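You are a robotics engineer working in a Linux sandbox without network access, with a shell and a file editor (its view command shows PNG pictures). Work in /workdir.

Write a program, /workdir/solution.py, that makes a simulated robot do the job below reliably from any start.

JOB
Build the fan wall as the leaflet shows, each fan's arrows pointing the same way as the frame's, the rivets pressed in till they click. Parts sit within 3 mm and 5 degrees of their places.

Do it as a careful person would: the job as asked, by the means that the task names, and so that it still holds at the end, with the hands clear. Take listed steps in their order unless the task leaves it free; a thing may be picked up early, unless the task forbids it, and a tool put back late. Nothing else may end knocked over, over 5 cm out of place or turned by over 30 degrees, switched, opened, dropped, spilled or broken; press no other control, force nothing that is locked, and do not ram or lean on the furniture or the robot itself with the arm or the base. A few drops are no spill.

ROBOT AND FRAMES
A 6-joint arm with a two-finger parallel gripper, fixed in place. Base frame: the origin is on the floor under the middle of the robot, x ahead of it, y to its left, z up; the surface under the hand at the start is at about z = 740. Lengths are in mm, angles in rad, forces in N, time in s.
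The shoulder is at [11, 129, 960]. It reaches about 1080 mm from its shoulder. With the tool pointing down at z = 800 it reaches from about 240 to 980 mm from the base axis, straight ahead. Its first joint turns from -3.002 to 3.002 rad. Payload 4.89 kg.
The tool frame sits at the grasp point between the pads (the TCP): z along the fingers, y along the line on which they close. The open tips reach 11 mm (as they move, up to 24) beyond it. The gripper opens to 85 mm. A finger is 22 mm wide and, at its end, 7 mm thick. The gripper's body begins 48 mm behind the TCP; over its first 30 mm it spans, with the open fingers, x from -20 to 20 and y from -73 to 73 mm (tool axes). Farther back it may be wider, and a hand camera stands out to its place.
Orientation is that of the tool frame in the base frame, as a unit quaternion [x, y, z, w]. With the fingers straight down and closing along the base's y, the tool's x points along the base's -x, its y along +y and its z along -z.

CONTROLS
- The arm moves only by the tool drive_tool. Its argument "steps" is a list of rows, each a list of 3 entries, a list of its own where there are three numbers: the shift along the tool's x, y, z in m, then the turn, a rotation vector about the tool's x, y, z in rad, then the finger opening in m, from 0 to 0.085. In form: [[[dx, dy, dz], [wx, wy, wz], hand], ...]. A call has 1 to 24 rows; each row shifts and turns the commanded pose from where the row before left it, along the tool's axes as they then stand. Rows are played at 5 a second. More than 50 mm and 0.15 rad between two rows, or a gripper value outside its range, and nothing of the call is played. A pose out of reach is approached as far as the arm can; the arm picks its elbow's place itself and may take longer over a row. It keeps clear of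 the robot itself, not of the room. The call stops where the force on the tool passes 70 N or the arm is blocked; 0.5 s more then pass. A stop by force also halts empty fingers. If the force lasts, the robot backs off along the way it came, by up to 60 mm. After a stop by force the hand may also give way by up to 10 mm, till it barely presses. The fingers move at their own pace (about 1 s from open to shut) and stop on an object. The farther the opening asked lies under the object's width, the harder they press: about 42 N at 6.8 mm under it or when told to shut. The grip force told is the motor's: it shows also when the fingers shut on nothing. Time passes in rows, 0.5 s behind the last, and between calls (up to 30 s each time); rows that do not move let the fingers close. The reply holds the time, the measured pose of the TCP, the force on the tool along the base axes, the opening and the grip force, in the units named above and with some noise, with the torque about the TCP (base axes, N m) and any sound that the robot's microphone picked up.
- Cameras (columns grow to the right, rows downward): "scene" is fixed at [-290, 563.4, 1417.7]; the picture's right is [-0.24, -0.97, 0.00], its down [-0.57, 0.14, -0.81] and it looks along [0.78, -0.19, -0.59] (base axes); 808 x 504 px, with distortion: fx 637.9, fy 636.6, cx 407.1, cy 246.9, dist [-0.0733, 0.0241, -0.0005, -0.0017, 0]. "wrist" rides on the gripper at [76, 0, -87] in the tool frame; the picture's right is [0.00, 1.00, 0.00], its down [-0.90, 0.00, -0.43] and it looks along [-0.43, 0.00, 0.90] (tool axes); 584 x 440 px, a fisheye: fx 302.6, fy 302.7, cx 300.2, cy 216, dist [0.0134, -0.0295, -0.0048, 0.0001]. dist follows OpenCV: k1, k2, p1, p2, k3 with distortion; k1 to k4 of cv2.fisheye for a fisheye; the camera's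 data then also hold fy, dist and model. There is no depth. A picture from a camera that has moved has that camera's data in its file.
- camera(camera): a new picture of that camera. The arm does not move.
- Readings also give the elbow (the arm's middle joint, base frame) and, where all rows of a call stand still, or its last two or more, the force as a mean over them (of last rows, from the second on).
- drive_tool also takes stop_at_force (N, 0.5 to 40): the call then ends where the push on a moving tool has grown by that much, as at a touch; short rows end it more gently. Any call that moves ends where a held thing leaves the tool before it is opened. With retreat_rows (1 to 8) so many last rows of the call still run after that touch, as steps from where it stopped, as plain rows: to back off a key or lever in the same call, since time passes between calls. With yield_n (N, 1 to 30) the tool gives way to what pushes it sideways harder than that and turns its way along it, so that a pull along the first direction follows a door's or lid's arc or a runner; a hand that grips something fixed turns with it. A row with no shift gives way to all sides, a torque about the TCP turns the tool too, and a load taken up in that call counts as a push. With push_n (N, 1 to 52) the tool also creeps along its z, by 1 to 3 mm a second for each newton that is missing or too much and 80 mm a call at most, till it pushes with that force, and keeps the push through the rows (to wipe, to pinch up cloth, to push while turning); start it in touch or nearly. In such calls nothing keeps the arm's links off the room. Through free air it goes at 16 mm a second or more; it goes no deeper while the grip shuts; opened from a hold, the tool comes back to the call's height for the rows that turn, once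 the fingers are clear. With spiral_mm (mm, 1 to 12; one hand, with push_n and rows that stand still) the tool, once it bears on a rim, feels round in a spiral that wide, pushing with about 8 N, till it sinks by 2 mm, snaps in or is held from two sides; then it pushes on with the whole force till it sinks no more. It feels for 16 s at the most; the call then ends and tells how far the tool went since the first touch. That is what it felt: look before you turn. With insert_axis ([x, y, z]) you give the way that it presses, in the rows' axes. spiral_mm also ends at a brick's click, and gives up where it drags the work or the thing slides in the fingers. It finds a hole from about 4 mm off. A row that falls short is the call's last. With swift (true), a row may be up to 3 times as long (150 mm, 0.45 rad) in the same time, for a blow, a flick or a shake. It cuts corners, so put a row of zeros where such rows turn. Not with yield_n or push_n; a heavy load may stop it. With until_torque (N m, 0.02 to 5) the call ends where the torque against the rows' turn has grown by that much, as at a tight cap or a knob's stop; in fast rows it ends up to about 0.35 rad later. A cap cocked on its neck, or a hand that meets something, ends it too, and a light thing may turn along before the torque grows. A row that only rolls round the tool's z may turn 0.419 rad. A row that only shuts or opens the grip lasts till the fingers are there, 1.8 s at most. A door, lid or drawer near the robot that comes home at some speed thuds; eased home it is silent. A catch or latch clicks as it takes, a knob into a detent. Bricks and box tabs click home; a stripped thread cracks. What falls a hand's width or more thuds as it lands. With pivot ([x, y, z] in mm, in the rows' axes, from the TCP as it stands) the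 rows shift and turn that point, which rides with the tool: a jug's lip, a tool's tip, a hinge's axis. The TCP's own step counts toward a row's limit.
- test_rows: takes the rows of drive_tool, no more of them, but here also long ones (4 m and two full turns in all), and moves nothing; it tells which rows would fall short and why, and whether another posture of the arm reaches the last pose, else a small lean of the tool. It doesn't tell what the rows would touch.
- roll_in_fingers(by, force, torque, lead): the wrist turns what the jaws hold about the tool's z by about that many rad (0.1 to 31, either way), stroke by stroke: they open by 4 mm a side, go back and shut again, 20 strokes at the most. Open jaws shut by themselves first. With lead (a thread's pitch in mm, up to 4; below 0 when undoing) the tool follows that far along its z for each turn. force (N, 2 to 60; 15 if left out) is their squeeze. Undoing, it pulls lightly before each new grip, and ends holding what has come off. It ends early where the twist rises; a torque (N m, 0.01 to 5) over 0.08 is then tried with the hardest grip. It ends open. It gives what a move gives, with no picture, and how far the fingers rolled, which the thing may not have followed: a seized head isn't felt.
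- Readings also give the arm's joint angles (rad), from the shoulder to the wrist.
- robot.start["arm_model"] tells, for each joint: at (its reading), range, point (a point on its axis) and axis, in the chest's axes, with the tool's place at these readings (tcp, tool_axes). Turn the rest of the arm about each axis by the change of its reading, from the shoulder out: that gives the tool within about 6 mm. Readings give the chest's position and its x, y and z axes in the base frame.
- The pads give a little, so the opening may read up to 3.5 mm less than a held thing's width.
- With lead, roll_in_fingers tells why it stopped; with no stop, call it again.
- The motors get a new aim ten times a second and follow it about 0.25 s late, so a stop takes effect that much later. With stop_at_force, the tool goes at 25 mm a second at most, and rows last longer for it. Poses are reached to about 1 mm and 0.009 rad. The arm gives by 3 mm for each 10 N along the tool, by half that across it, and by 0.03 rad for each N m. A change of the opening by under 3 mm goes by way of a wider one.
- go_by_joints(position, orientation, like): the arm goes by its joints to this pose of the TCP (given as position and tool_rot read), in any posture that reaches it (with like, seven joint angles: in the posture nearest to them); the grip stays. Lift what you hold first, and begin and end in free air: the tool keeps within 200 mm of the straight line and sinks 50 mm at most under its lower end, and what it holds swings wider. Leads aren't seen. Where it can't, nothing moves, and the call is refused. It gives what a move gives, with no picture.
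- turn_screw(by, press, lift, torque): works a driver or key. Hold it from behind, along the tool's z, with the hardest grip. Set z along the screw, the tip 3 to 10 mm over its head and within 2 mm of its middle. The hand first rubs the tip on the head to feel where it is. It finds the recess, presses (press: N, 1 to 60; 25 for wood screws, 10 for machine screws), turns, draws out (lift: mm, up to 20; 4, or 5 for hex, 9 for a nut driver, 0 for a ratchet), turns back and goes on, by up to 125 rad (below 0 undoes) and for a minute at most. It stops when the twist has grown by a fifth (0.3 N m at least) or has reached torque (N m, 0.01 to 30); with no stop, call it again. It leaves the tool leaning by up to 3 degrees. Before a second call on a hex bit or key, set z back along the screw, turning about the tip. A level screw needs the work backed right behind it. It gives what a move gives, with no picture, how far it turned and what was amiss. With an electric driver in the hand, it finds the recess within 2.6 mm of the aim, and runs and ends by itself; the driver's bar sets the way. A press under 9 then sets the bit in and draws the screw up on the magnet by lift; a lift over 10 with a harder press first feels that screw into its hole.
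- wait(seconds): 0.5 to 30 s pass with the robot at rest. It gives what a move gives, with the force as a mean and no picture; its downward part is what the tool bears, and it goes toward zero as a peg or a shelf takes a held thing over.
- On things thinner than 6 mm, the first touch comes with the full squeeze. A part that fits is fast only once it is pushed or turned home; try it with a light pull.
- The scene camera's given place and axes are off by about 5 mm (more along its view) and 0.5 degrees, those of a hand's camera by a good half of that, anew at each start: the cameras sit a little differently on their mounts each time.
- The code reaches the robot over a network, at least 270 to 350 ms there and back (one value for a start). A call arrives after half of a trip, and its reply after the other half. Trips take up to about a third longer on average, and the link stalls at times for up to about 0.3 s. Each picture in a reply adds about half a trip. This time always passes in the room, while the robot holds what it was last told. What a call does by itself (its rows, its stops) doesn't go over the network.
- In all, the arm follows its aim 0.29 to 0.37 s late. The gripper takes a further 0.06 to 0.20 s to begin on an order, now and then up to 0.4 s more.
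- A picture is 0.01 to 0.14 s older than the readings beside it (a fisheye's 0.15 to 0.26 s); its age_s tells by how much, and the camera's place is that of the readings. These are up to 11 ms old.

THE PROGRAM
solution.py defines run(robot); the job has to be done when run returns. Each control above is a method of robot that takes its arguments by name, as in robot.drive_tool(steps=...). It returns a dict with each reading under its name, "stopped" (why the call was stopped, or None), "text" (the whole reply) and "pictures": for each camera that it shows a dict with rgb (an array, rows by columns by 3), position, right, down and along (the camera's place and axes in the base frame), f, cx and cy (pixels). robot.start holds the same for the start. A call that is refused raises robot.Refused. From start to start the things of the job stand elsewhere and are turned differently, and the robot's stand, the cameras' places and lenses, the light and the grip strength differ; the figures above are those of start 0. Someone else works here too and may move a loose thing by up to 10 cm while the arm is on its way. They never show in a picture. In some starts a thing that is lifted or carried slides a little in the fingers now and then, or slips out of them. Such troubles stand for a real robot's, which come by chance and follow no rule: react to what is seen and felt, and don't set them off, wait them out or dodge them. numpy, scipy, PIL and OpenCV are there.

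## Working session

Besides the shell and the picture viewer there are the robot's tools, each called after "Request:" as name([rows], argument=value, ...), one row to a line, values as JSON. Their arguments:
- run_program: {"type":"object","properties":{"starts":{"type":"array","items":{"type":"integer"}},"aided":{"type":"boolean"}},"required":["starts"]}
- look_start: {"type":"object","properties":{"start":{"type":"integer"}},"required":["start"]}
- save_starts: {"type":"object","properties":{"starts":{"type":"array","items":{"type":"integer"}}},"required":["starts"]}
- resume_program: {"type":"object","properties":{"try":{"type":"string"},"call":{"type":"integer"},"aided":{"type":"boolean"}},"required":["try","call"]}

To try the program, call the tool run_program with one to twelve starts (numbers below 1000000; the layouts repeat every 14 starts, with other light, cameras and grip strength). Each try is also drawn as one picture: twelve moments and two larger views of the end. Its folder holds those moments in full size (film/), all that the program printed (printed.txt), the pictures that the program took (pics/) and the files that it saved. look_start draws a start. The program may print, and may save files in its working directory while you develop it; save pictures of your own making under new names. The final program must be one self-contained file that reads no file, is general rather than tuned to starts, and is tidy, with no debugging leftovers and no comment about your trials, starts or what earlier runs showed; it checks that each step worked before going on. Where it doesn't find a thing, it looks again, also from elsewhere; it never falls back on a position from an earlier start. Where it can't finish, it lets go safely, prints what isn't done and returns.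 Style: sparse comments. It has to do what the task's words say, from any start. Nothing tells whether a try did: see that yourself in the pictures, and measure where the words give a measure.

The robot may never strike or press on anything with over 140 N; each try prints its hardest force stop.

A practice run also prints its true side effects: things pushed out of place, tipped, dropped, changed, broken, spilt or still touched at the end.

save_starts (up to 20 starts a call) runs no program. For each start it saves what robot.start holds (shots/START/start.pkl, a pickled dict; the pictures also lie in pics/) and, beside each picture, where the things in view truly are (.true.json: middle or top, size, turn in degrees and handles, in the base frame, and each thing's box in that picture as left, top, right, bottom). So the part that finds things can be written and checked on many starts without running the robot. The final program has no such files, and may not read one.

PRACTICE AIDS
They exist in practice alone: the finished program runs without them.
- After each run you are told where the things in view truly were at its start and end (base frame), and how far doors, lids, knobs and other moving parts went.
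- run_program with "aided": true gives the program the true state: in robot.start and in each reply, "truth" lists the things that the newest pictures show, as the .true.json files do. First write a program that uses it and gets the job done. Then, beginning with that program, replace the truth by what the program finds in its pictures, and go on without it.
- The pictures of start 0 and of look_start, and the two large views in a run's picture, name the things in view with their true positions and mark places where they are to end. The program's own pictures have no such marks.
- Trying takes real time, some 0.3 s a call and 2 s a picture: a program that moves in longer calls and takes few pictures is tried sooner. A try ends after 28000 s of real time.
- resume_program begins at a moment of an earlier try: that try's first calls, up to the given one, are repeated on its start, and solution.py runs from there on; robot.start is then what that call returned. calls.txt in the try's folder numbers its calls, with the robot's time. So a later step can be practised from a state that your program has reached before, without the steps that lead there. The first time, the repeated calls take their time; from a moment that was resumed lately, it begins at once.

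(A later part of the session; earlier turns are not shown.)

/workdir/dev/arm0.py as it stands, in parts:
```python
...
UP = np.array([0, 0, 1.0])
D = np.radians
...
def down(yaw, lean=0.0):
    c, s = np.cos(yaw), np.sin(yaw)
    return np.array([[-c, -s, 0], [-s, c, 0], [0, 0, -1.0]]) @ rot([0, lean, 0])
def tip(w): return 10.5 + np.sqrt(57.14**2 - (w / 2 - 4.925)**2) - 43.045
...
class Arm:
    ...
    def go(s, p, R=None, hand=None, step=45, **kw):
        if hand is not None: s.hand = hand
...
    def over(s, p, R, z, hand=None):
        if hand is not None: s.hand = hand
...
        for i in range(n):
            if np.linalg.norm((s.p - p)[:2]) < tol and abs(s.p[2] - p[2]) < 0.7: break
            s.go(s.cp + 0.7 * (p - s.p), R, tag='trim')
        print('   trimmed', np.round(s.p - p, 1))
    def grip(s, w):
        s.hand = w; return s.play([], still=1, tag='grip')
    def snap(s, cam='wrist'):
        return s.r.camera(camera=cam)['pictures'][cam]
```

View /workdir/v/a.png

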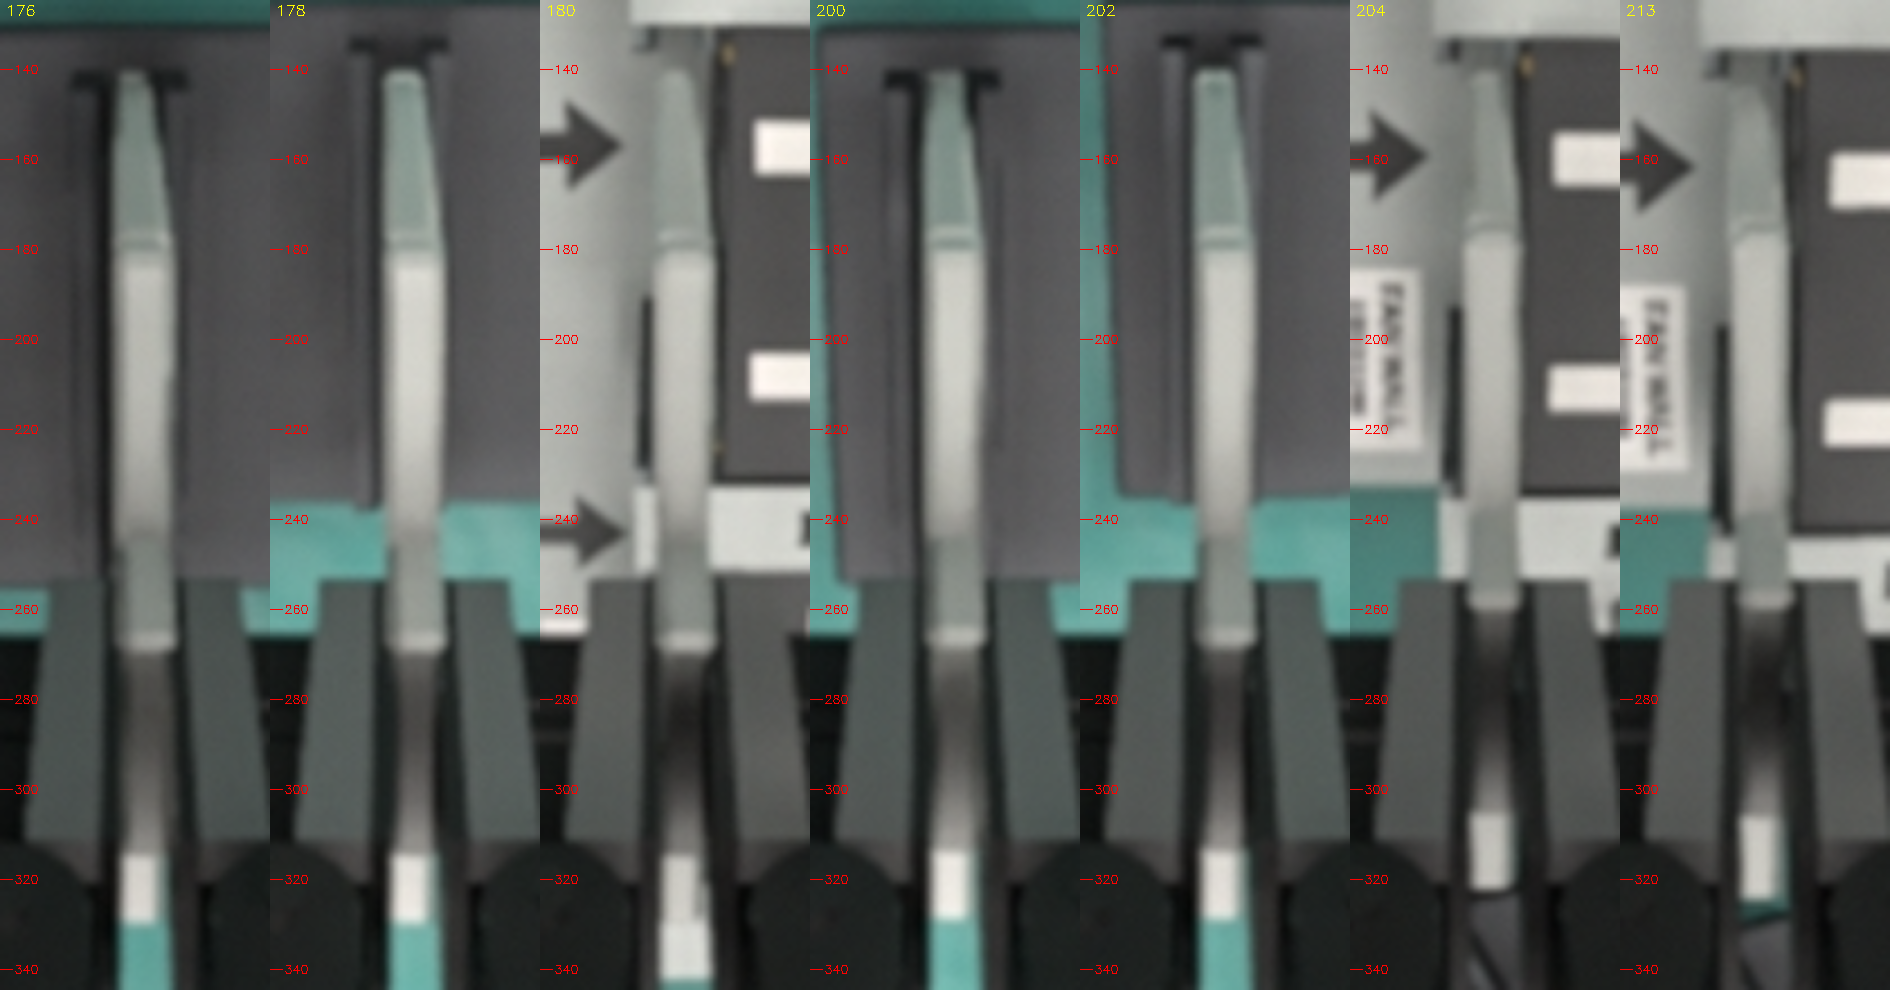

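```bash
cd /workdir; grep -n -E '23[0-4]\.[0-9] s' runs/007_start0/calls.txt; cat dev/arm0.py > solution.py; cat >> solution.py <<'EOF'

def run(robot):
    a = Arm(robot)
    fy = D(-41.69); ex = np.array([np.cos(fy), np.sin(fy), 0]); ey = np.cross(UP, ex); o = np.array([498.33, 481.47, 0])
    ry = D(-49.65); c = np.array([388.6, 398.5, 0]); R0 = down(ry); R1 = down(fy)
    p0 = c + UP * (776 - 22 + tip(14)); p1 = o + 12 * ey + UP * (825 + 36 - 22 + tip(14))
    a.over(p0 + 40 * UP, R0, 920, hand=40); a.snap()
    a.go(p0, R0, stop_at_force=8); a.trim(p0, R0)
    a.grip(0); off = a.R.T @ (c - a.p * [1, 1, 0]); print('off', off); a.snap()
    p1 = p1 - R1 @ [off[0], 0, 0]
    a.go(a.cp + 30 * UP, step=10); a.snap()
    a.over(p1 + 30 * UP, R1, 920); a.snap(); a.snap('scene')
    a.go(p1 + 12 * UP, R1); a.trim(p1 + 12 * UP, R1)
    r = a.go(a.cp - 15 * UP, R1, step=1.5, stop_at_force=6, tag='enter'); a.snap(); a.snap('scene')
    a.grip(24); a.go(a.cp + 60 * UP); a.snap()
    a.over(o + UP * 900, down(fy + D(90)), 900, hand=85); a.snap()
    for (x, y, yaw), hx, lam, s in (((548.3, 247.3, -19), 147, 35, 6), ((569, 174, -78), 49, 45, 3)):
        lam = D(lam); ax = np.array([np.cos(D(yaw)), np.sin(D(yaw)), 0]); H = np.array([x, y, 748.5]) - 9.25 * ax
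        R0 = down(D(yaw + 180), lam); print('check', R0[:, 2], ax)
        h = 7.3
        Ht = np.array([-11 + h * np.sin(lam) + s * np.cos(lam), 0, tip(17) - h * np.cos(lam) + s * np.sin(lam)])
        p0 = H - R0 @ Ht
        a.over(p0 + 30 * UP, R0, 930, hand=30); a.snap(); a.snap('scene')
        a.go(p0, R0, stop_at_force=4); a.trim(p0, R0); a.snap()
        a.grip(0); a.snap(); Ht = a.R.T @ (H - a.p); at = a.R.T @ ax; Ht[1] = 0; print(Ht, at)
        a.go(a.cp + 30 * UP, step=10); a.snap()
        R1 = down(fy + D(90), -(np.pi / 2 - lam)); print('axis', R1 @ at)
        hole = o + hx * ex + 12 * ey + 835 * UP
        p1 = hole + (24.75 + 3) * UP - R1 @ Ht
        a.over(p1 + 15 * UP, R1, 950); a.snap(); a.snap('scene')
        a.go(p1, R1); a.trim(p1, R1); a.snap()
        r = a.go(a.cp - 14 * UP, R1, step=1.5, stop_at_force=5, tag='enter'); a.snap(); a.snap('scene')
        a.grip(24); a.snap(); a.go(a.cp - 25 * a.cR[:, 2] + 20 * UP); a.snap()
        R2 = down(fy); p2 = hole + UP * (31 + 10 + tip(0))
        a.over(p2, R2, 930, hand=0); a.snap(); a.snap('scene')
        a.go(hole + UP * (10 + tip(0)), step=2, stop_at_force=3, tag='touch')
        for i in range(14):
            a.go(a.cp - 1.5 * UP, tag='press', still=2)
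            if a.F[2] > 45: break
        a.go(a.cp + 30 * UP); a.snap(); a.snap('scene')
EOF
```

```text
160:160 230.9 s drive_tool
161:161 232.1 s drive_tool
162:162 232.4 s camera
```

```bash
cd /workdir; ls; ls dev runs; cat solution.py
```

```text
dev
pics
runs
shots
solution.py
start0
v
dev:
arm0.py
base.py
crop.py
m1.py
m2.py
m3.py
m4.py
mont.py
tools.py

runs:
002_start1
003_start0
004_start0
005_start0
006_start0
007_start0
import numpy as np, cv2
from scipy.spatial.transform import Rotation as Rot
UP = np.array([0, 0, 1.0])
D = np.radians
def rot(v): return Rot.from_rotvec(v).as_matrix()
def rotvec(R): return Rot.from_matrix(R).as_rotvec()
def down(yaw, lean=0.0):
    c, s = np.cos(yaw), np.sin(yaw)
    return np.array([[-c, -s, 0], [-s, c, 0], [0, 0, -1.0]]) @ rot([0, lean, 0])
def tip(w): return 10.5 + np.sqrt(57.14**2 - (w / 2 - 4.925)**2) - 43.045
def wrap(a): return (a + np.pi) % (2 * np.pi) - np.pi
def ik(p, R):
    z = R[:, 2]; W = p - 242.1 * z - [60, 0, 960]
    q1 = np.arctan2(W[1], W[0]) - np.arcsin(134 / np.hypot(*W[:2]))
    u = np.array([np.cos(q1), np.sin(q1), 0]); w = np.cross(UP, u)
    e = np.cross(z, w); e /= np.linalg.norm(e)
    J = W - 100 * e; r, h = J @ u, J[2]; d = np.hypot(r, h)
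    if d > 816: return None
    q3 = np.arccos((d * d - 425**2 - 392**2) / (2 * 425 * 392))
    q2 = np.arctan2(r, h) - np.arctan2(392 * np.sin(q3), 425 + 392 * np.cos(q3))
    return np.array([q1, q2, q3, q2 + q3 + np.arctan2(e[2], e @ u), np.arccos(-z @ w), np.arctan2(np.cross(-e, R[:, 0]) @ z, -e @ R[:, 0])])
def split(p, R):
    ax = np.cross(-UP, R[:, 2]); n = np.linalg.norm(ax)
    lean = ax / n * np.arctan2(n, -R[2, 2]) if n > 1e-9 else ax
    x = rot(-lean) @ R[:, 0]; yaw = np.arctan2(-x[1], -x[0]); q = ik(p, R)
    g = q[0] - q[5]
    return lean, g + wrap(yaw - g)
class Arm:
    def __init__(s, robot):
        s.r = robot; s.take(robot.start); s.hand = s.width; s.cp, s.cR = s.p, s.R
    def take(s, rep):
        s.rep = rep; s.p = np.array(rep['position'], float); s.R = Rot.from_quat(rep['tool_rot']).as_matrix()
        s.F = np.array(rep['ft_force']); s.width = rep['width']; return rep
    def play(s, path, still=0, tag='', **kw):
        rows = []; p0, R0 = s.cp, s.cR
        for p, R in path:
            rows.append([(R0.T @ (p - p0) / 1000).tolist(), rotvec(R0.T @ R).tolist(), min(s.hand, 85) / 1000]); p0, R0 = p, R
        rows += [[[0, 0, 0], [0, 0, 0], min(s.hand, 85) / 1000]] * still
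        for i in range(0, len(rows), 24):
            rep = s.take(s.r.drive_tool(steps=rows[i:i + 24], **kw))
            if rep['stopped']: break
        if rep['stopped'] and path and 'push_n' not in kw:
            d = p0 - s.cp; d /= np.linalg.norm(d); s.cp = s.cp + d * ((s.p - s.cp) @ d)
        elif 'push_n' in kw: s.cp = s.p
        else: s.cp, s.cR = p0, R0
        extra = [l for l in rep['text'].split('\n') if l.split(':')[0] not in ('time_s','position','tool_rot','ft_force','torque','width','grip_force','joint angles','elbow','chest position','chest axes','joints allow a turn about the tool\'s z of')]
        print('%6.1f %-8s' % (rep['time_s'], tag), s.p, 'err', np.round(s.p - p0, 1), np.round(rotvec(s.R @ R0.T) * 1000), 'F', s.F, rep['torque'], 'w', s.width, rep['grip_force'], extra or '')
        return rep
    def line(s, p0, R0, p, R, step=45, turn=0.14):
        (l0, y0), (l1, y1) = split(p0, R0), split(p, R)
        n = max(1, int(np.ceil(max(np.linalg.norm(p - p0) / step, (np.linalg.norm(l1 - l0) + abs(y1 - y0)) / turn))))
        return [(p0 + (p - p0) * t, rot(l0 + (l1 - l0) * t) @ down(y0 + (y1 - y0) * t)) for t in np.arange(1, n + 1) / n]
    def go(s, p, R=None, hand=None, step=45, **kw):
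        if hand is not None: s.hand = hand
        return s.play(s.line(s.cp, s.cR, np.array(p, float), s.cR if R is None else R, step), **kw)
    def over(s, p, R, z, hand=None):
        if hand is not None: s.hand = hand
        p = np.array(p, float); a = np.r_[s.cp[:2], max(z, s.cp[2])]; b = np.r_[p[:2], max(z, p[2])]
        return s.play(s.line(s.cp, s.cR, a, s.cR) + s.line(a, s.cR, b, R) + s.line(b, R, p, R), tag='over')
    def trim(s, p, R, tol=0.55, n=5):
        for i in range(n):
            if np.linalg.norm((s.p - p)[:2]) < tol and abs(s.p[2] - p[2]) < 0.7: break
            s.go(s.cp + 0.7 * (p - s.p), R, tag='trim')
        print('   trimmed', np.round(s.p - p, 1))
    def grip(s, w):
        s.hand = w; return s.play([], still=1, tag='grip')
    def snap(s, cam='wrist'):
        return s.r.camera(camera=cam)['pictures'][cam]

def run(robot):
    a = Arm(robot)
    fy = D(-41.69); ex = np.array([np.cos(fy), np.sin(fy), 0]); ey = np.cross(UP, ex); o = np.array([498.33, 481.47, 0])
    ry = D(-49.65); c = np.array([388.6, 398.5, 0]); R0 = down(ry); R1 = down(fy)
    p0 = c + UP * (776 - 22 + tip(14)); p1 = o + 12 * ey + UP * (825 + 36 - 22 + tip(14))
    a.over(p0 + 40 * UP, R0, 920, hand=40); a.snap()
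    a.go(p0, R0, stop_at_force=8); a.trim(p0, R0)
    a.grip(0); off = a.R.T @ (c - a.p * [1, 1, 0]); print('off', off); a.snap()
    p1 = p1 - R1 @ [off[0], 0, 0]
    a.go(a.cp + 30 * UP, step=10); a.snap()
    a.over(p1 + 30 * UP, R1, 920); a.snap(); a.snap('scene')
    a.go(p1 + 12 * UP, R1); a.trim(p1 + 12 * UP, R1)
    r = a.go(a.cp - 15 * UP, R1, step=1.5, stop_at_force=6, tag='enter'); a.snap(); a.snap('scene')
    a.grip(24); a.go(a.cp + 60 * UP); a.snap()
    a.over(o + UP * 900, down(fy + D(90)), 900, hand=85); a.snap()
    for (x, y, yaw), hx, lam, s in (((548.3, 247.3, -19), 147, 35, 6), ((569, 174, -78), 49, 45, 3)):
        lam = D(lam); ax = np.array([np.cos(D(yaw)), np.sin(D(yaw)), 0]); H = np.array([x, y, 748.5]) - 9.25 * ax
        R0 = down(D(yaw + 180), lam); print('check', R0[:, 2], ax)
        h = 7.3
        Ht = np.array([-11 + h * np.sin(lam) + s * np.cos(lam), 0, tip(17) - h * np.cos(lam) + s * np.sin(lam)])
        p0 = H - R0 @ Ht
        a.over(p0 + 30 * UP, R0, 930, hand=30); a.snap(); a.snap('scene')
        a.go(p0, R0, stop_at_force=4); a.trim(p0, R0); a.snap()
        a.grip(0); a.snap(); Ht = a.R.T @ (H - a.p); at = a.R.T @ ax; Ht[1] = 0; print(Ht, at)
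        a.go(a.cp + 30 * UP, step=10); a.snap()
        R1 = down(fy + D(90), -(np.pi / 2 - lam)); print('axis', R1 @ at)
        hole = o + hx * ex + 12 * ey + 835 * UP
        p1 = hole + (24.75 + 3) * UP - R1 @ Ht
        a.over(p1 + 15 * UP, R1, 950); a.snap(); a.snap('scene')
        a.go(p1, R1); a.trim(p1, R1); a.snap()
        r = a.go(a.cp - 14 * UP, R1, step=1.5, stop_at_force=5, tag='enter'); a.snap(); a.snap('scene')
        a.grip(24); a.snap(); a.go(a.cp - 25 * a.cR[:, 2] + 20 * UP); a.snap()
        R2 = down(fy); p2 = hole + UP * (31 + 10 + tip(0))
        a.over(p2, R2, 930, hand=0); a.snap(); a.snap('scene')
        a.go(hole + UP * (10 + tip(0)), step=2, stop_at_force=3, tag='touch')
        for i in range(14):
            a.go(a.cp - 1.5 * UP, tag='press', still=2)
            if a.F[2] > 45: break
        a.go(a.cp + 30 * UP); a.snap(); a.snap('scene')
```

```bash
cd /workdir; cat dev/tools.py; cat dev/m2.py; cat dev/m3.py; cat dev/mont.py; cat dev/crop.py
```

```text
import json, cv2, numpy as np
def load(path):
    c = json.load(open(path.replace('.png', '.json')))
    for k in ('position', 'right', 'down', 'along', 'dist'): c[k] = np.array(c[k], float)
    c['rgb'] = cv2.imread(path)[:, :, ::-1].copy()
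    return c
def project(c, P):
    P = np.asarray(P, float)
    q = (P - c['position']) @ np.array([c['right'], c['down'], c['along']]).T
    x, y, z = q[..., 0], q[..., 1], q[..., 2]
    k = c['dist']
    if c['model'] == 'fisheye':
        r = np.hypot(x, y) + 1e-9; t = np.arctan2(r, z); t2 = t * t
        s = t * (1 + t2 * (k[0] + t2 * (k[1] + t2 * (k[2] + t2 * k[3])))) / r
        u, v = x * s, y * s
    else:
        x, y = x / z, y / z; r2 = x * x + y * y
        s = 1 + r2 * (k[0] + r2 * (k[1] + r2 * k[4]))
        u = x * s + 2 * k[2] * x * y + k[3] * (r2 + 2 * x * x); v = y * s + k[2] * (r2 + 2 * y * y) + 2 * k[3] * x * y
    return np.stack([u * c['f'] + c['cx'], v * c['fy'] + c['cy']], -1)
def ray(c, uv):
    uv = np.asarray(uv, float).reshape(-1, 1, 2)
    K = np.array([[c['f'], 0, c['cx']], [0, c['fy'], c['cy']], [0, 0, 1]])
    n = cv2.fisheye.undistortPoints(uv, K, c['dist']) if c['model'] == 'fisheye' else cv2.undistortPoints(uv, K, c['dist'])
    n = np.c_[n.reshape(-1, 2), np.ones(len(uv))]
    d = n @ np.array([c['right'], c['down'], c['along']])
    return d / np.linalg.norm(d, axis=1, keepdims=True)
def ortho(c, o, ex, ey, xr, yr, res):
    xs = np.arange(xr[0], xr[1] + 1e-6, res); ys = np.arange(yr[0], yr[1] + 1e-6, res)
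    P = np.asarray(o, float) + xs[None, :, None] * np.asarray(ex, float) + ys[:, None, None] * np.asarray(ey, float)
    uv = project(c, P).astype(np.float32)
    return cv2.remap(c['rgb'], uv[..., 0], uv[..., 1], cv2.INTER_CUBIC)
def grid(im, xr, yr, res, step=10):
    im = np.ascontiguousarray(im[:, :, ::-1]); o = im.copy()
    for x in range(int(np.ceil(xr[0] / step)) * step, int(xr[1]) + 1, step):
        u = int(round((x - xr[0]) / res)); cv2.line(o, (u, 0), (u, im.shape[0]), (0, 0, 255), 1); cv2.putText(im, str(x), (u + 2, 12), 0, 0.4, (0, 0, 255)); cv2.putText(o, str(x), (u + 2, 12), 0, 0.4, (0, 0, 255))
    for y in range(int(np.ceil(yr[0] / step)) * step, int(yr[1]) + 1, step):
        v = int(round((y - yr[0]) / res)); cv2.line(o, (0, v), (im.shape[1], v), (0, 0, 255), 1); cv2.putText(im, str(y), (2, v - 2), 0, 0.4, (0, 0, 255)); cv2.putText(o, str(y), (2, v - 2), 0, 0.4, (0, 0, 255))
    return cv2.addWeighted(im, 0.7, o, 0.3, 0)
def axes(deg):
    a = np.radians(deg); return np.array([np.cos(a), np.sin(a), 0]), np.array([-np.sin(a), np.cos(a), 0])
import sys,glob; sys.path.insert(0,'dev')
from tools import *
from scipy.optimize import least_squares
from scipy.spatial.transform import Rotation as Rot
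from scipy.ndimage import map_coordinates
files=['runs/004_start0/pics/%03d_wrist.png'%n for n in (6,12,18,24,30,36)]+sorted(glob.glob('runs/005_start0/pics/*wrist.png'))[1:7]
cams=[load(f) for f in files]
P0=dict(x=499.2,y=481.8,yaw=-41.67,zb=744,zt=826,hy=12.2,hs=3.5,px=50,ex=150,pw=9,y0=-21.5,y1=35.7,ew=172,ay0=-51,ay1=-39,ay2=-25,aw=3.5,ah=11,bl=0,gy=15,gl=10,cx=-1.4,cy=-2.4,cz=0,rx=0,ry=0,rz=0,bx=0,by=0,bz=0,ap=100,L=180,Wd=55,df=0,du=0,dv=0,bl2=0)
def poly(pts,z,pol,step=2.0,margin=1.5,skip=()):
    P=[];T=[];S=[]
    pts=np.array(pts,float)
    for i in range(len(pts)):
        if i in skip: continue
        a,b=pts[i],pts[(i+1)%len(pts)]
        n=step[i] if isinstance(step,list) else step
        for t in (np.arange(n)+1)/(n+1):
            P.append([*(a+(b-a)*t),z]);T.append([*(b-a)/np.linalg.norm(b-a),0]);S.append(pol)
    return P,T,S
def rect(x0,x1,y0,y1): return [(x0,y0),(x1,y0),(x1,y1),(x0,y1)]
def model(p):
    L=[]
    for x in (-p['ex'],-p['px'],p['px'],p['ex']):
        L.append(poly(rect(x-p['hs'],x+p['hs'],p['hy']-p['hs'],p['hy']+p['hs']),p['zt'],-1,2))
    for s in (-1,1):
        x=s*p['px']; L.append(poly(rect(x-p['pw'],x+p['pw'],p['y0'],p['y1']),p['zt'],1,[3,10,3,10]))
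        xs=sorted([s*(p['ex']-p['pw']),s*p['ew']]); L.append(poly(rect(*xs,p['y0'],p['y1']),p['zt'],1,[6,10,6,10]))
    for x in (-p['ap'],0,p['ap']):
        L.append(poly([(x-p['aw'],p['ay0']),(x+p['aw'],p['ay0']),(x+p['aw'],p['ay1']),(x+p['ah'],p['ay1']),(x,p['ay2']),(x-p['ah'],p['ay1']),(x-p['aw'],p['ay1'])],p['zb'],-1,[1,4,1,4,4,1,4]))
    L.append(poly(rect(-p['L'],p['L'],-p['Wd'],p['Wd']),p['zb'],1,[30,10,30,10]))
    P,T,S=[np.concatenate([l[i] for l in L]) for i in range(3)]
    R=Rot.from_euler('z',p['yaw'],degrees=True).as_matrix()
    return P@R.T+[p['x'],p['y'],0],T@R.T,S,P
def corr(c,p,e=np.zeros(6)):
    A=np.array([c['right'],c['down'],c['along']]).T
    u,_,v=np.linalg.svd(A);A=u@v
    d=dict(c); d['position']=c['position']+A@[p['cx'],p['cy'],p['cz']]+e[:3]
    B=Rot.from_rotvec(e[3:]/1000).as_matrix()@A@Rot.from_rotvec(np.array([p['rx'],p['ry'],p['rz']])/1000).as_matrix()
    d['right'],d['down'],d['along']=B.T; d['f']=c['f']+p['df']; d['fy']=c['fy']+p['df']; d['cx']=c['cx']+p['du']; d['cy']=c['cy']+p['dv']; return d
def hidden(c,p,Pl):
    R=Rot.from_euler('z',p['yaw'],degrees=True).as_matrix(); o=R.T@(c['position']-[p['x'],p['y'],0])
    h=np.zeros(len(Pl),bool); d=o-Pl
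    for x0,x1 in ((-174,-135),(-65,-35),(35,65),(135,174)):
        lo=np.array([x0,-21,750]);hi=np.array([x1,41,p['zt']-1])
        t0=(lo-Pl)/d;t1=(hi-Pl)/d
        a=np.minimum(t0,t1).max(1);b=np.maximum(t0,t1).min(1)
        h|=(a<b)&(b>0)&(a<1)
    return h
def measure(c,p,W):
    P,T,S,Pl=model(p); uv=project(c,P); t=project(c,P+T*0.5)-uv; t/=np.linalg.norm(t,axis=1)[:,None]
    n=np.c_[-t[:,1],t[:,0]]; inn=project(c,P+np.cross([0,0,1],T)*0.5)-uv
    n*=np.sign((n*inn).sum(1))[:,None]*S[:,None]
    s=np.arange(-W-1,W+1.01,0.25); Q=uv[:,None]+s[None,:,None]*n[:,None]
    g=cv2.GaussianBlur(c['rgb'][:,:,0].astype(np.float32),(0,0),0.6)
    pr=map_coordinates(g,[Q[...,1],Q[...,0]],order=3,mode='nearest'); gr=pr[:,4:]-pr[:,:-4]; s=s[2:-2]
    k=(gr*np.exp(-0.5*(s/W)**2))[:,1:-1].argmax(1)+1; i=np.arange(len(k)); a,b,d=gr[i,k-1],gr[i,k],gr[i,k+1]
    off=s[k]+0.25*np.clip(0.5*(a-d)/(a-2*b+d-1e-9),-1,1)
    ok=(b>8)&~hidden(c,p,Pl)&(uv[:,0]>20)&(uv[:,0]<564)&(uv[:,1]>6)&(uv[:,1]<265)&(abs(off)<W-0.5)
    return ok,uv+off[:,None]*n,n
if __name__=='__main__':
  p=dict(P0); free=[k for k in p if k not in('bx','by','bz','gy','gl','bl2')+tuple(sys.argv[1:])]
  E=np.zeros((len(cams),6))
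  for it,W in enumerate((5,4,3,2.5,2.5,2,2)):
    M=[measure(corr(c,p,e),p,W) for c,e in zip(cams,E)]
    fr=free if it>1 else ['x','y','yaw','cx','cy','cz','rx','ry','rz']
    per=it>=5
    def res(v,parts=False):
        q=dict(p); q.update(zip(fr,v)); P=model(q)[0]; e=v[len(fr):].reshape(-1,6) if per else E
        r=[((project(corr(c,q,ee),P[ok])-m[ok])*n[ok]).sum(1)-q['bl'] for c,(ok,m,n),ee in zip(cams,M,e)]
        if parts: return r
        return np.concatenate(r+[e.ravel()*np.tile([.3,.3,.3,.1,.1,.1],len(cams))])
    s=least_squares(res,np.r_[[p[k] for k in fr],E.ravel() if per else []],loss='soft_l1',f_scale=0.3,x_scale='jac')
    p.update(zip(fr,s.x))
    if per: E=s.x[len(fr):].reshape(-1,6)
    print(it,[round(float(1.48*np.median(abs(r))),2) for r in res(s.x,True)],[len(r) for r in res(s.x,True)])
    if it in(4,6): print({k:round(float(v),2) for k,v in p.items()})
  print(E.round(2))
  out=[]
  for c,e,(ok,m,n) in list(zip(cams,E,M))[:12]:
    im=cv2.resize(c['rgb'][:300,:,::-1],None,fx=1.6,fy=1.6,interpolation=cv2.INTER_CUBIC)
    for u in project(corr(c,p,e),model(p)[0][ok]): cv2.circle(im,tuple(((u+.5)*1.6-.5).round().astype(int).tolist()),1,(0,0,255),-1)
    out.append(im)
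  cv2.imwrite('v/a.png',np.vstack([np.hstack(out[i:i+2]) for i in range(4,12,2)]))
import sys,glob; sys.path.insert(0,'dev')
from tools import *
from m2 import corr,P0
p=dict(P0,cx=-1.31,cy=-2.36,cz=3.9,rx=-0.41,ry=0.84,rz=0.27)
def L(f): return corr(load(f),p)
if __name__=='__main__':
    ex,ey=axes(-41.69); o=np.array([499.18,481.77,0]); ez=np.array([0,0,1.])
    R='runs/004_start0/pics/%03d_wrist.png'
    out=[]
    for n,x0 in ((18,30),(24,-150)):
        xr,yr=(x0,x0+140),(-30,42)
        out.append(grid(ortho(L(R%n),o+ez*825,ex,ey,xr,yr,0.1),xr,yr,0.1,5))
    cv2.imwrite('v/a.png',np.vstack(out))
    out=[]
    for n,x in ((30,49+8.3+4),(18,49+8.3+4),(24,-49-8.3-4)):
        xr,yr=(-28,42),(-10,88)
        out.append(grid(ortho(L(R%n),o+ex*x+ez*825,ey,-ez,xr,yr,0.12),xr,yr,0.12,5))
    cv2.imwrite('v/b.png',np.hstack(out))
import sys,cv2,numpy as np
out=sys.argv[1]; cols=int(sys.argv[2]); sc=float(sys.argv[3])
ims=[]
for f in sys.argv[4:]:
    im=cv2.imread(f); im=cv2.resize(im,None,fx=sc,fy=sc,interpolation=cv2.INTER_CUBIC if sc>1 else cv2.INTER_AREA)
    cv2.putText(im,'/'.join(f.split('/')[-3::2]),(5,15),0,0.5,(0,0,255),1); ims.append(im)
h=max(i.shape[0] for i in ims); w=max(i.shape[1] for i in ims)
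ims=[cv2.copyMakeBorder(i,0,h-i.shape[0],0,w-i.shape[1],0) for i in ims]
while len(ims)%cols: ims.append(ims[0]*0)
cv2.imwrite(out,np.vstack([np.hstack(ims[i:i+cols]) for i in range(0,len(ims),cols)]))
import sys,cv2,numpy as np
out=sys.argv[1]; cols=int(sys.argv[2]); sc=float(sys.argv[3]); x0,y0,x1,y1=map(int,sys.argv[4].split(','))
ims=[]
for f in sys.argv[5:]:
    im=cv2.resize(cv2.imread(f)[y0:y1,x0:x1],None,fx=sc,fy=sc,interpolation=cv2.INTER_CUBIC)
    for y in range((y0//20+1)*20,y1,20):
        v=int((y-y0+.5)*sc); cv2.line(im,(0,v),(12,v),(0,0,255)); cv2.putText(im,str(y),(14,v+4),0,0.4,(0,0,255))
    cv2.putText(im,f.split('/')[-1][:3],(5,15),0,0.5,(0,255,255),1); ims.append(im)
while len(ims)%cols: ims.append(ims[0]*0)
cv2.imwrite(out,np.vstack([np.hstack(ims[i:i+cols]) for i in range(0,len(ims),cols)]))
```

Request:
resume_program(try="007_start0", call=162, aided=true)

```text
start 0: the program ran to its end; ended at 400 s after 121 calls; force stops 0; side effects: none; picture: runs/008_start0/film.png
truly, at the start (base frame, mm): fan frame middle [498.0, 481.0, 787.0], turned -42.0 degrees; bay fan middle [258.0, 613.0, 780.0], turned -109.0 degrees; finger guard middle [750.0, 186.0, 794.0], turned -21.0 degrees; bay fan middle [470.0, 725.0, 780.0], turned 57.0 degrees; finger guard middle [766.0, 228.0, 794.0], turned -21.0 degrees; bay fan middle [531.0, 622.0, 780.0], turned -30.0 degrees; finger guard middle [782.0, 270.0, 794.0], turned -21.0 degrees; top rail middle [389.0, 399.0, 758.0], turned -50.0 degrees; push rivet middle [549.0, 247.0, 748.0], turned -109.0 degrees; push rivet middle [569.0, 174.0, 748.0], turned -168.0 degrees; push rivet middle [717.0, 411.0, 748.0], turned 71.0 degrees; push rivet middle [893.0, 369.0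, 748.0], turned 105.0 degrees; rivet holder middle [661.0, 166.0, 753.0], turned -45.0 degrees; guard rack middle [766.0, 228.0, 749.0], turned -21.0 degrees
truly, at the end (base frame, mm): fan frame middle [499.0, 481.0, 787.0], turned -42.0 degrees; bay fan middle [433.0, 556.0, 784.0], turned -41.0 degrees; finger guard middle [750.0, 186.0, 794.0], turned -21.0 degrees; bay fan middle [507.0, 491.0, 784.0], turned -42.0 degrees; finger guard middle [766.0, 228.0, 794.0], turned -21.0 degrees; bay fan middle [579.0, 425.0, 784.0], turned -42.0 degrees; finger guard middle [777.0, 269.0, 794.0], turned -21.0 degrees; top rail middle [506.0, 491.0, 843.0], turned -42.0 degrees; push rivet middle [616.0, 393.0, 831.0], turned 138.0 degrees; push rivet middle [607.0, 124.0, 749.0], turned -155.0 degrees; push rivet middle [717.0, 411.0, 748.0], turned 71.0 degrees; leaflet middle [769.0, 640.0, 873.0], turned -41.0 degrees; rivet holder middle [662.0, 167.0, 753.0], turned -46.0 degrees; guard rack middle [766.0, 228.0, 749.0], turned -21.0 degrees
1.8] [-3.  3. -1.] F [1.2 0.2 1.1] [-0.01, 0.02, 0.01] w 0.0 33.6 
 375.8 touch    [541.6 461.  871.1] err [-1.3  3.2  1.7] [-3.  3. -1.] F [ 0.6  0.3 -0.8] [0.01, 0.03, 0.02] w 0.0 33.7 
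 377.3 press    [542.9 460.7 869.4] err [-0.   2.9  1.5] [-3.  3. -1.] F [-1.  -0.4 -0.3] [0.01, 0.0, 0.02] w 0.0 33.4 ['mean force: [0.18, -0.28, -0.27]']
 378.8 press    [542.9 460.7 868.3] err [-0.   2.9  1.9] [-3.  3. -1.] F [0.2 0.2 1.1] [0.02, 0.01, -0.01] w 0.0 34.4 ['mean force: [-0.22, 0.2, -0.19]']
 380.4 press    [542.8 460.9 866.6] err [-0.1  3.1  1.7] [-3.  3. -1.] F [ 0.4 -0.6  0.8] [0.0, 0.0, -0.02] w 0.0 33.7 ['mean force: [0.1, -0.02, -0.28]']
 381.9 press    [542.9 460.9 865.5] err [-0.   3.1  2.1] [-3.  3. -1.] F [ 0.2  0.2 -0.3] [-0.01, 0.01, -0.03] w 0.0 33.8 ['mean force: [-0.02, 0.27, -0.1]']
 383.5 press    [542.7 460.8 863.3] err [-0.2  3.   1.4] [-3.  3. -1.] F [ 0.8 -1.  -0.6] [-0.04, 0.0, 0.01] w 0.0 33.9 ['mean force: [-0.09, -0.3, 0.38]']
 385.1 press    [542.6 460.9 862.5] err [-0.3  3.1  2.1] [-3.  3. -1.] F [0.2 0.1 0.4] [-0.02, 0.0, 0.0] w 0.0 33.6 ['mean force: [-0.08, 0.31, -0.03]']
 386.7 press    [542.6 460.8 861.2] err [-0.3  3.   2.3] [-3.  3. -1.] F [ 0.2 -0.2 -0.7] [-0.05, 0.01, 0.01] w 0.0 33.8 ['mean force: [-0.2, -0.17, 0.09]']
 388.2 press    [542.6 460.1 859.3] err [-0.3  2.3  1.9] [-3.  3. -1.] F [-0.1 -1.   0. ] [-0.03, 0.02, -0.05] w 0.0 33.7 ['mean force: [0.26, 0.17, 0.08]']
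 389.7 press    [542.6 460.1 858.8] err [-0.3  2.3  2.9] [-2.  1. -1.] F [-1.2  0.2  2.9] [0.0, 0.01, 0.02] w 0.0 33.0 ['mean force: [-0.59, -0.16, 2.29]']
 391.2 press    [542.6 460.1 858.8] err [-0.3  2.3  4.4] [-2.  1. -1.] F [-1.  -1.   5.6] [0.03, 0.05, -0.03] w 0.0 32.0 ['mean force: [-1.09, -0.42, 4.3]']
 392.8 press    [542.6 460.1 858.8] err [-0.3  2.3  5.9] [-2.  1. -1.] F [-2.1 -0.9  9.6] [0.0, 0.01, -0.01] w 0.0 31.9 ['mean force: [-1.67, -0.89, 8.78]']
 394.3 press    [542.4 459.6 858.8] err [-0.5  1.8  7.4] [-2.  1. -1.] F [-2.5 -1.1 10.3] [0.0, 0.04, 0.01] w 0.0 31.8 ['mean force: [-2.24, -1.07, 11.13]']
 395.9 press    [542.5 459.8 858.8] err [-0.4  2.   8.9] [-4.  1.  2.] F [-2.7 -4.3 15.5] [-0.05, 0.13, -0.01] w 0.0 32.1 ['mean force: [-3.56, -4.3, 15.39]']
 397.5 press    [542.5 459.8 858.8] err [-0.4  2.  10.4] [-1. -2.  2.] F [-3.1 -3.4 16.6] [-0.02, 0.07, 0.03] w 0.0 32.1 ['mean force: [-3.14, -2.52, 17.19]']
 398.6          [541.1 460.8 880.7] err [-1.8  3.   2.3] [-3. -1. -1.] F [ 0.  -0.3  0.7] [0.02, 0.03, 0.01] w 0.0 33.7
```

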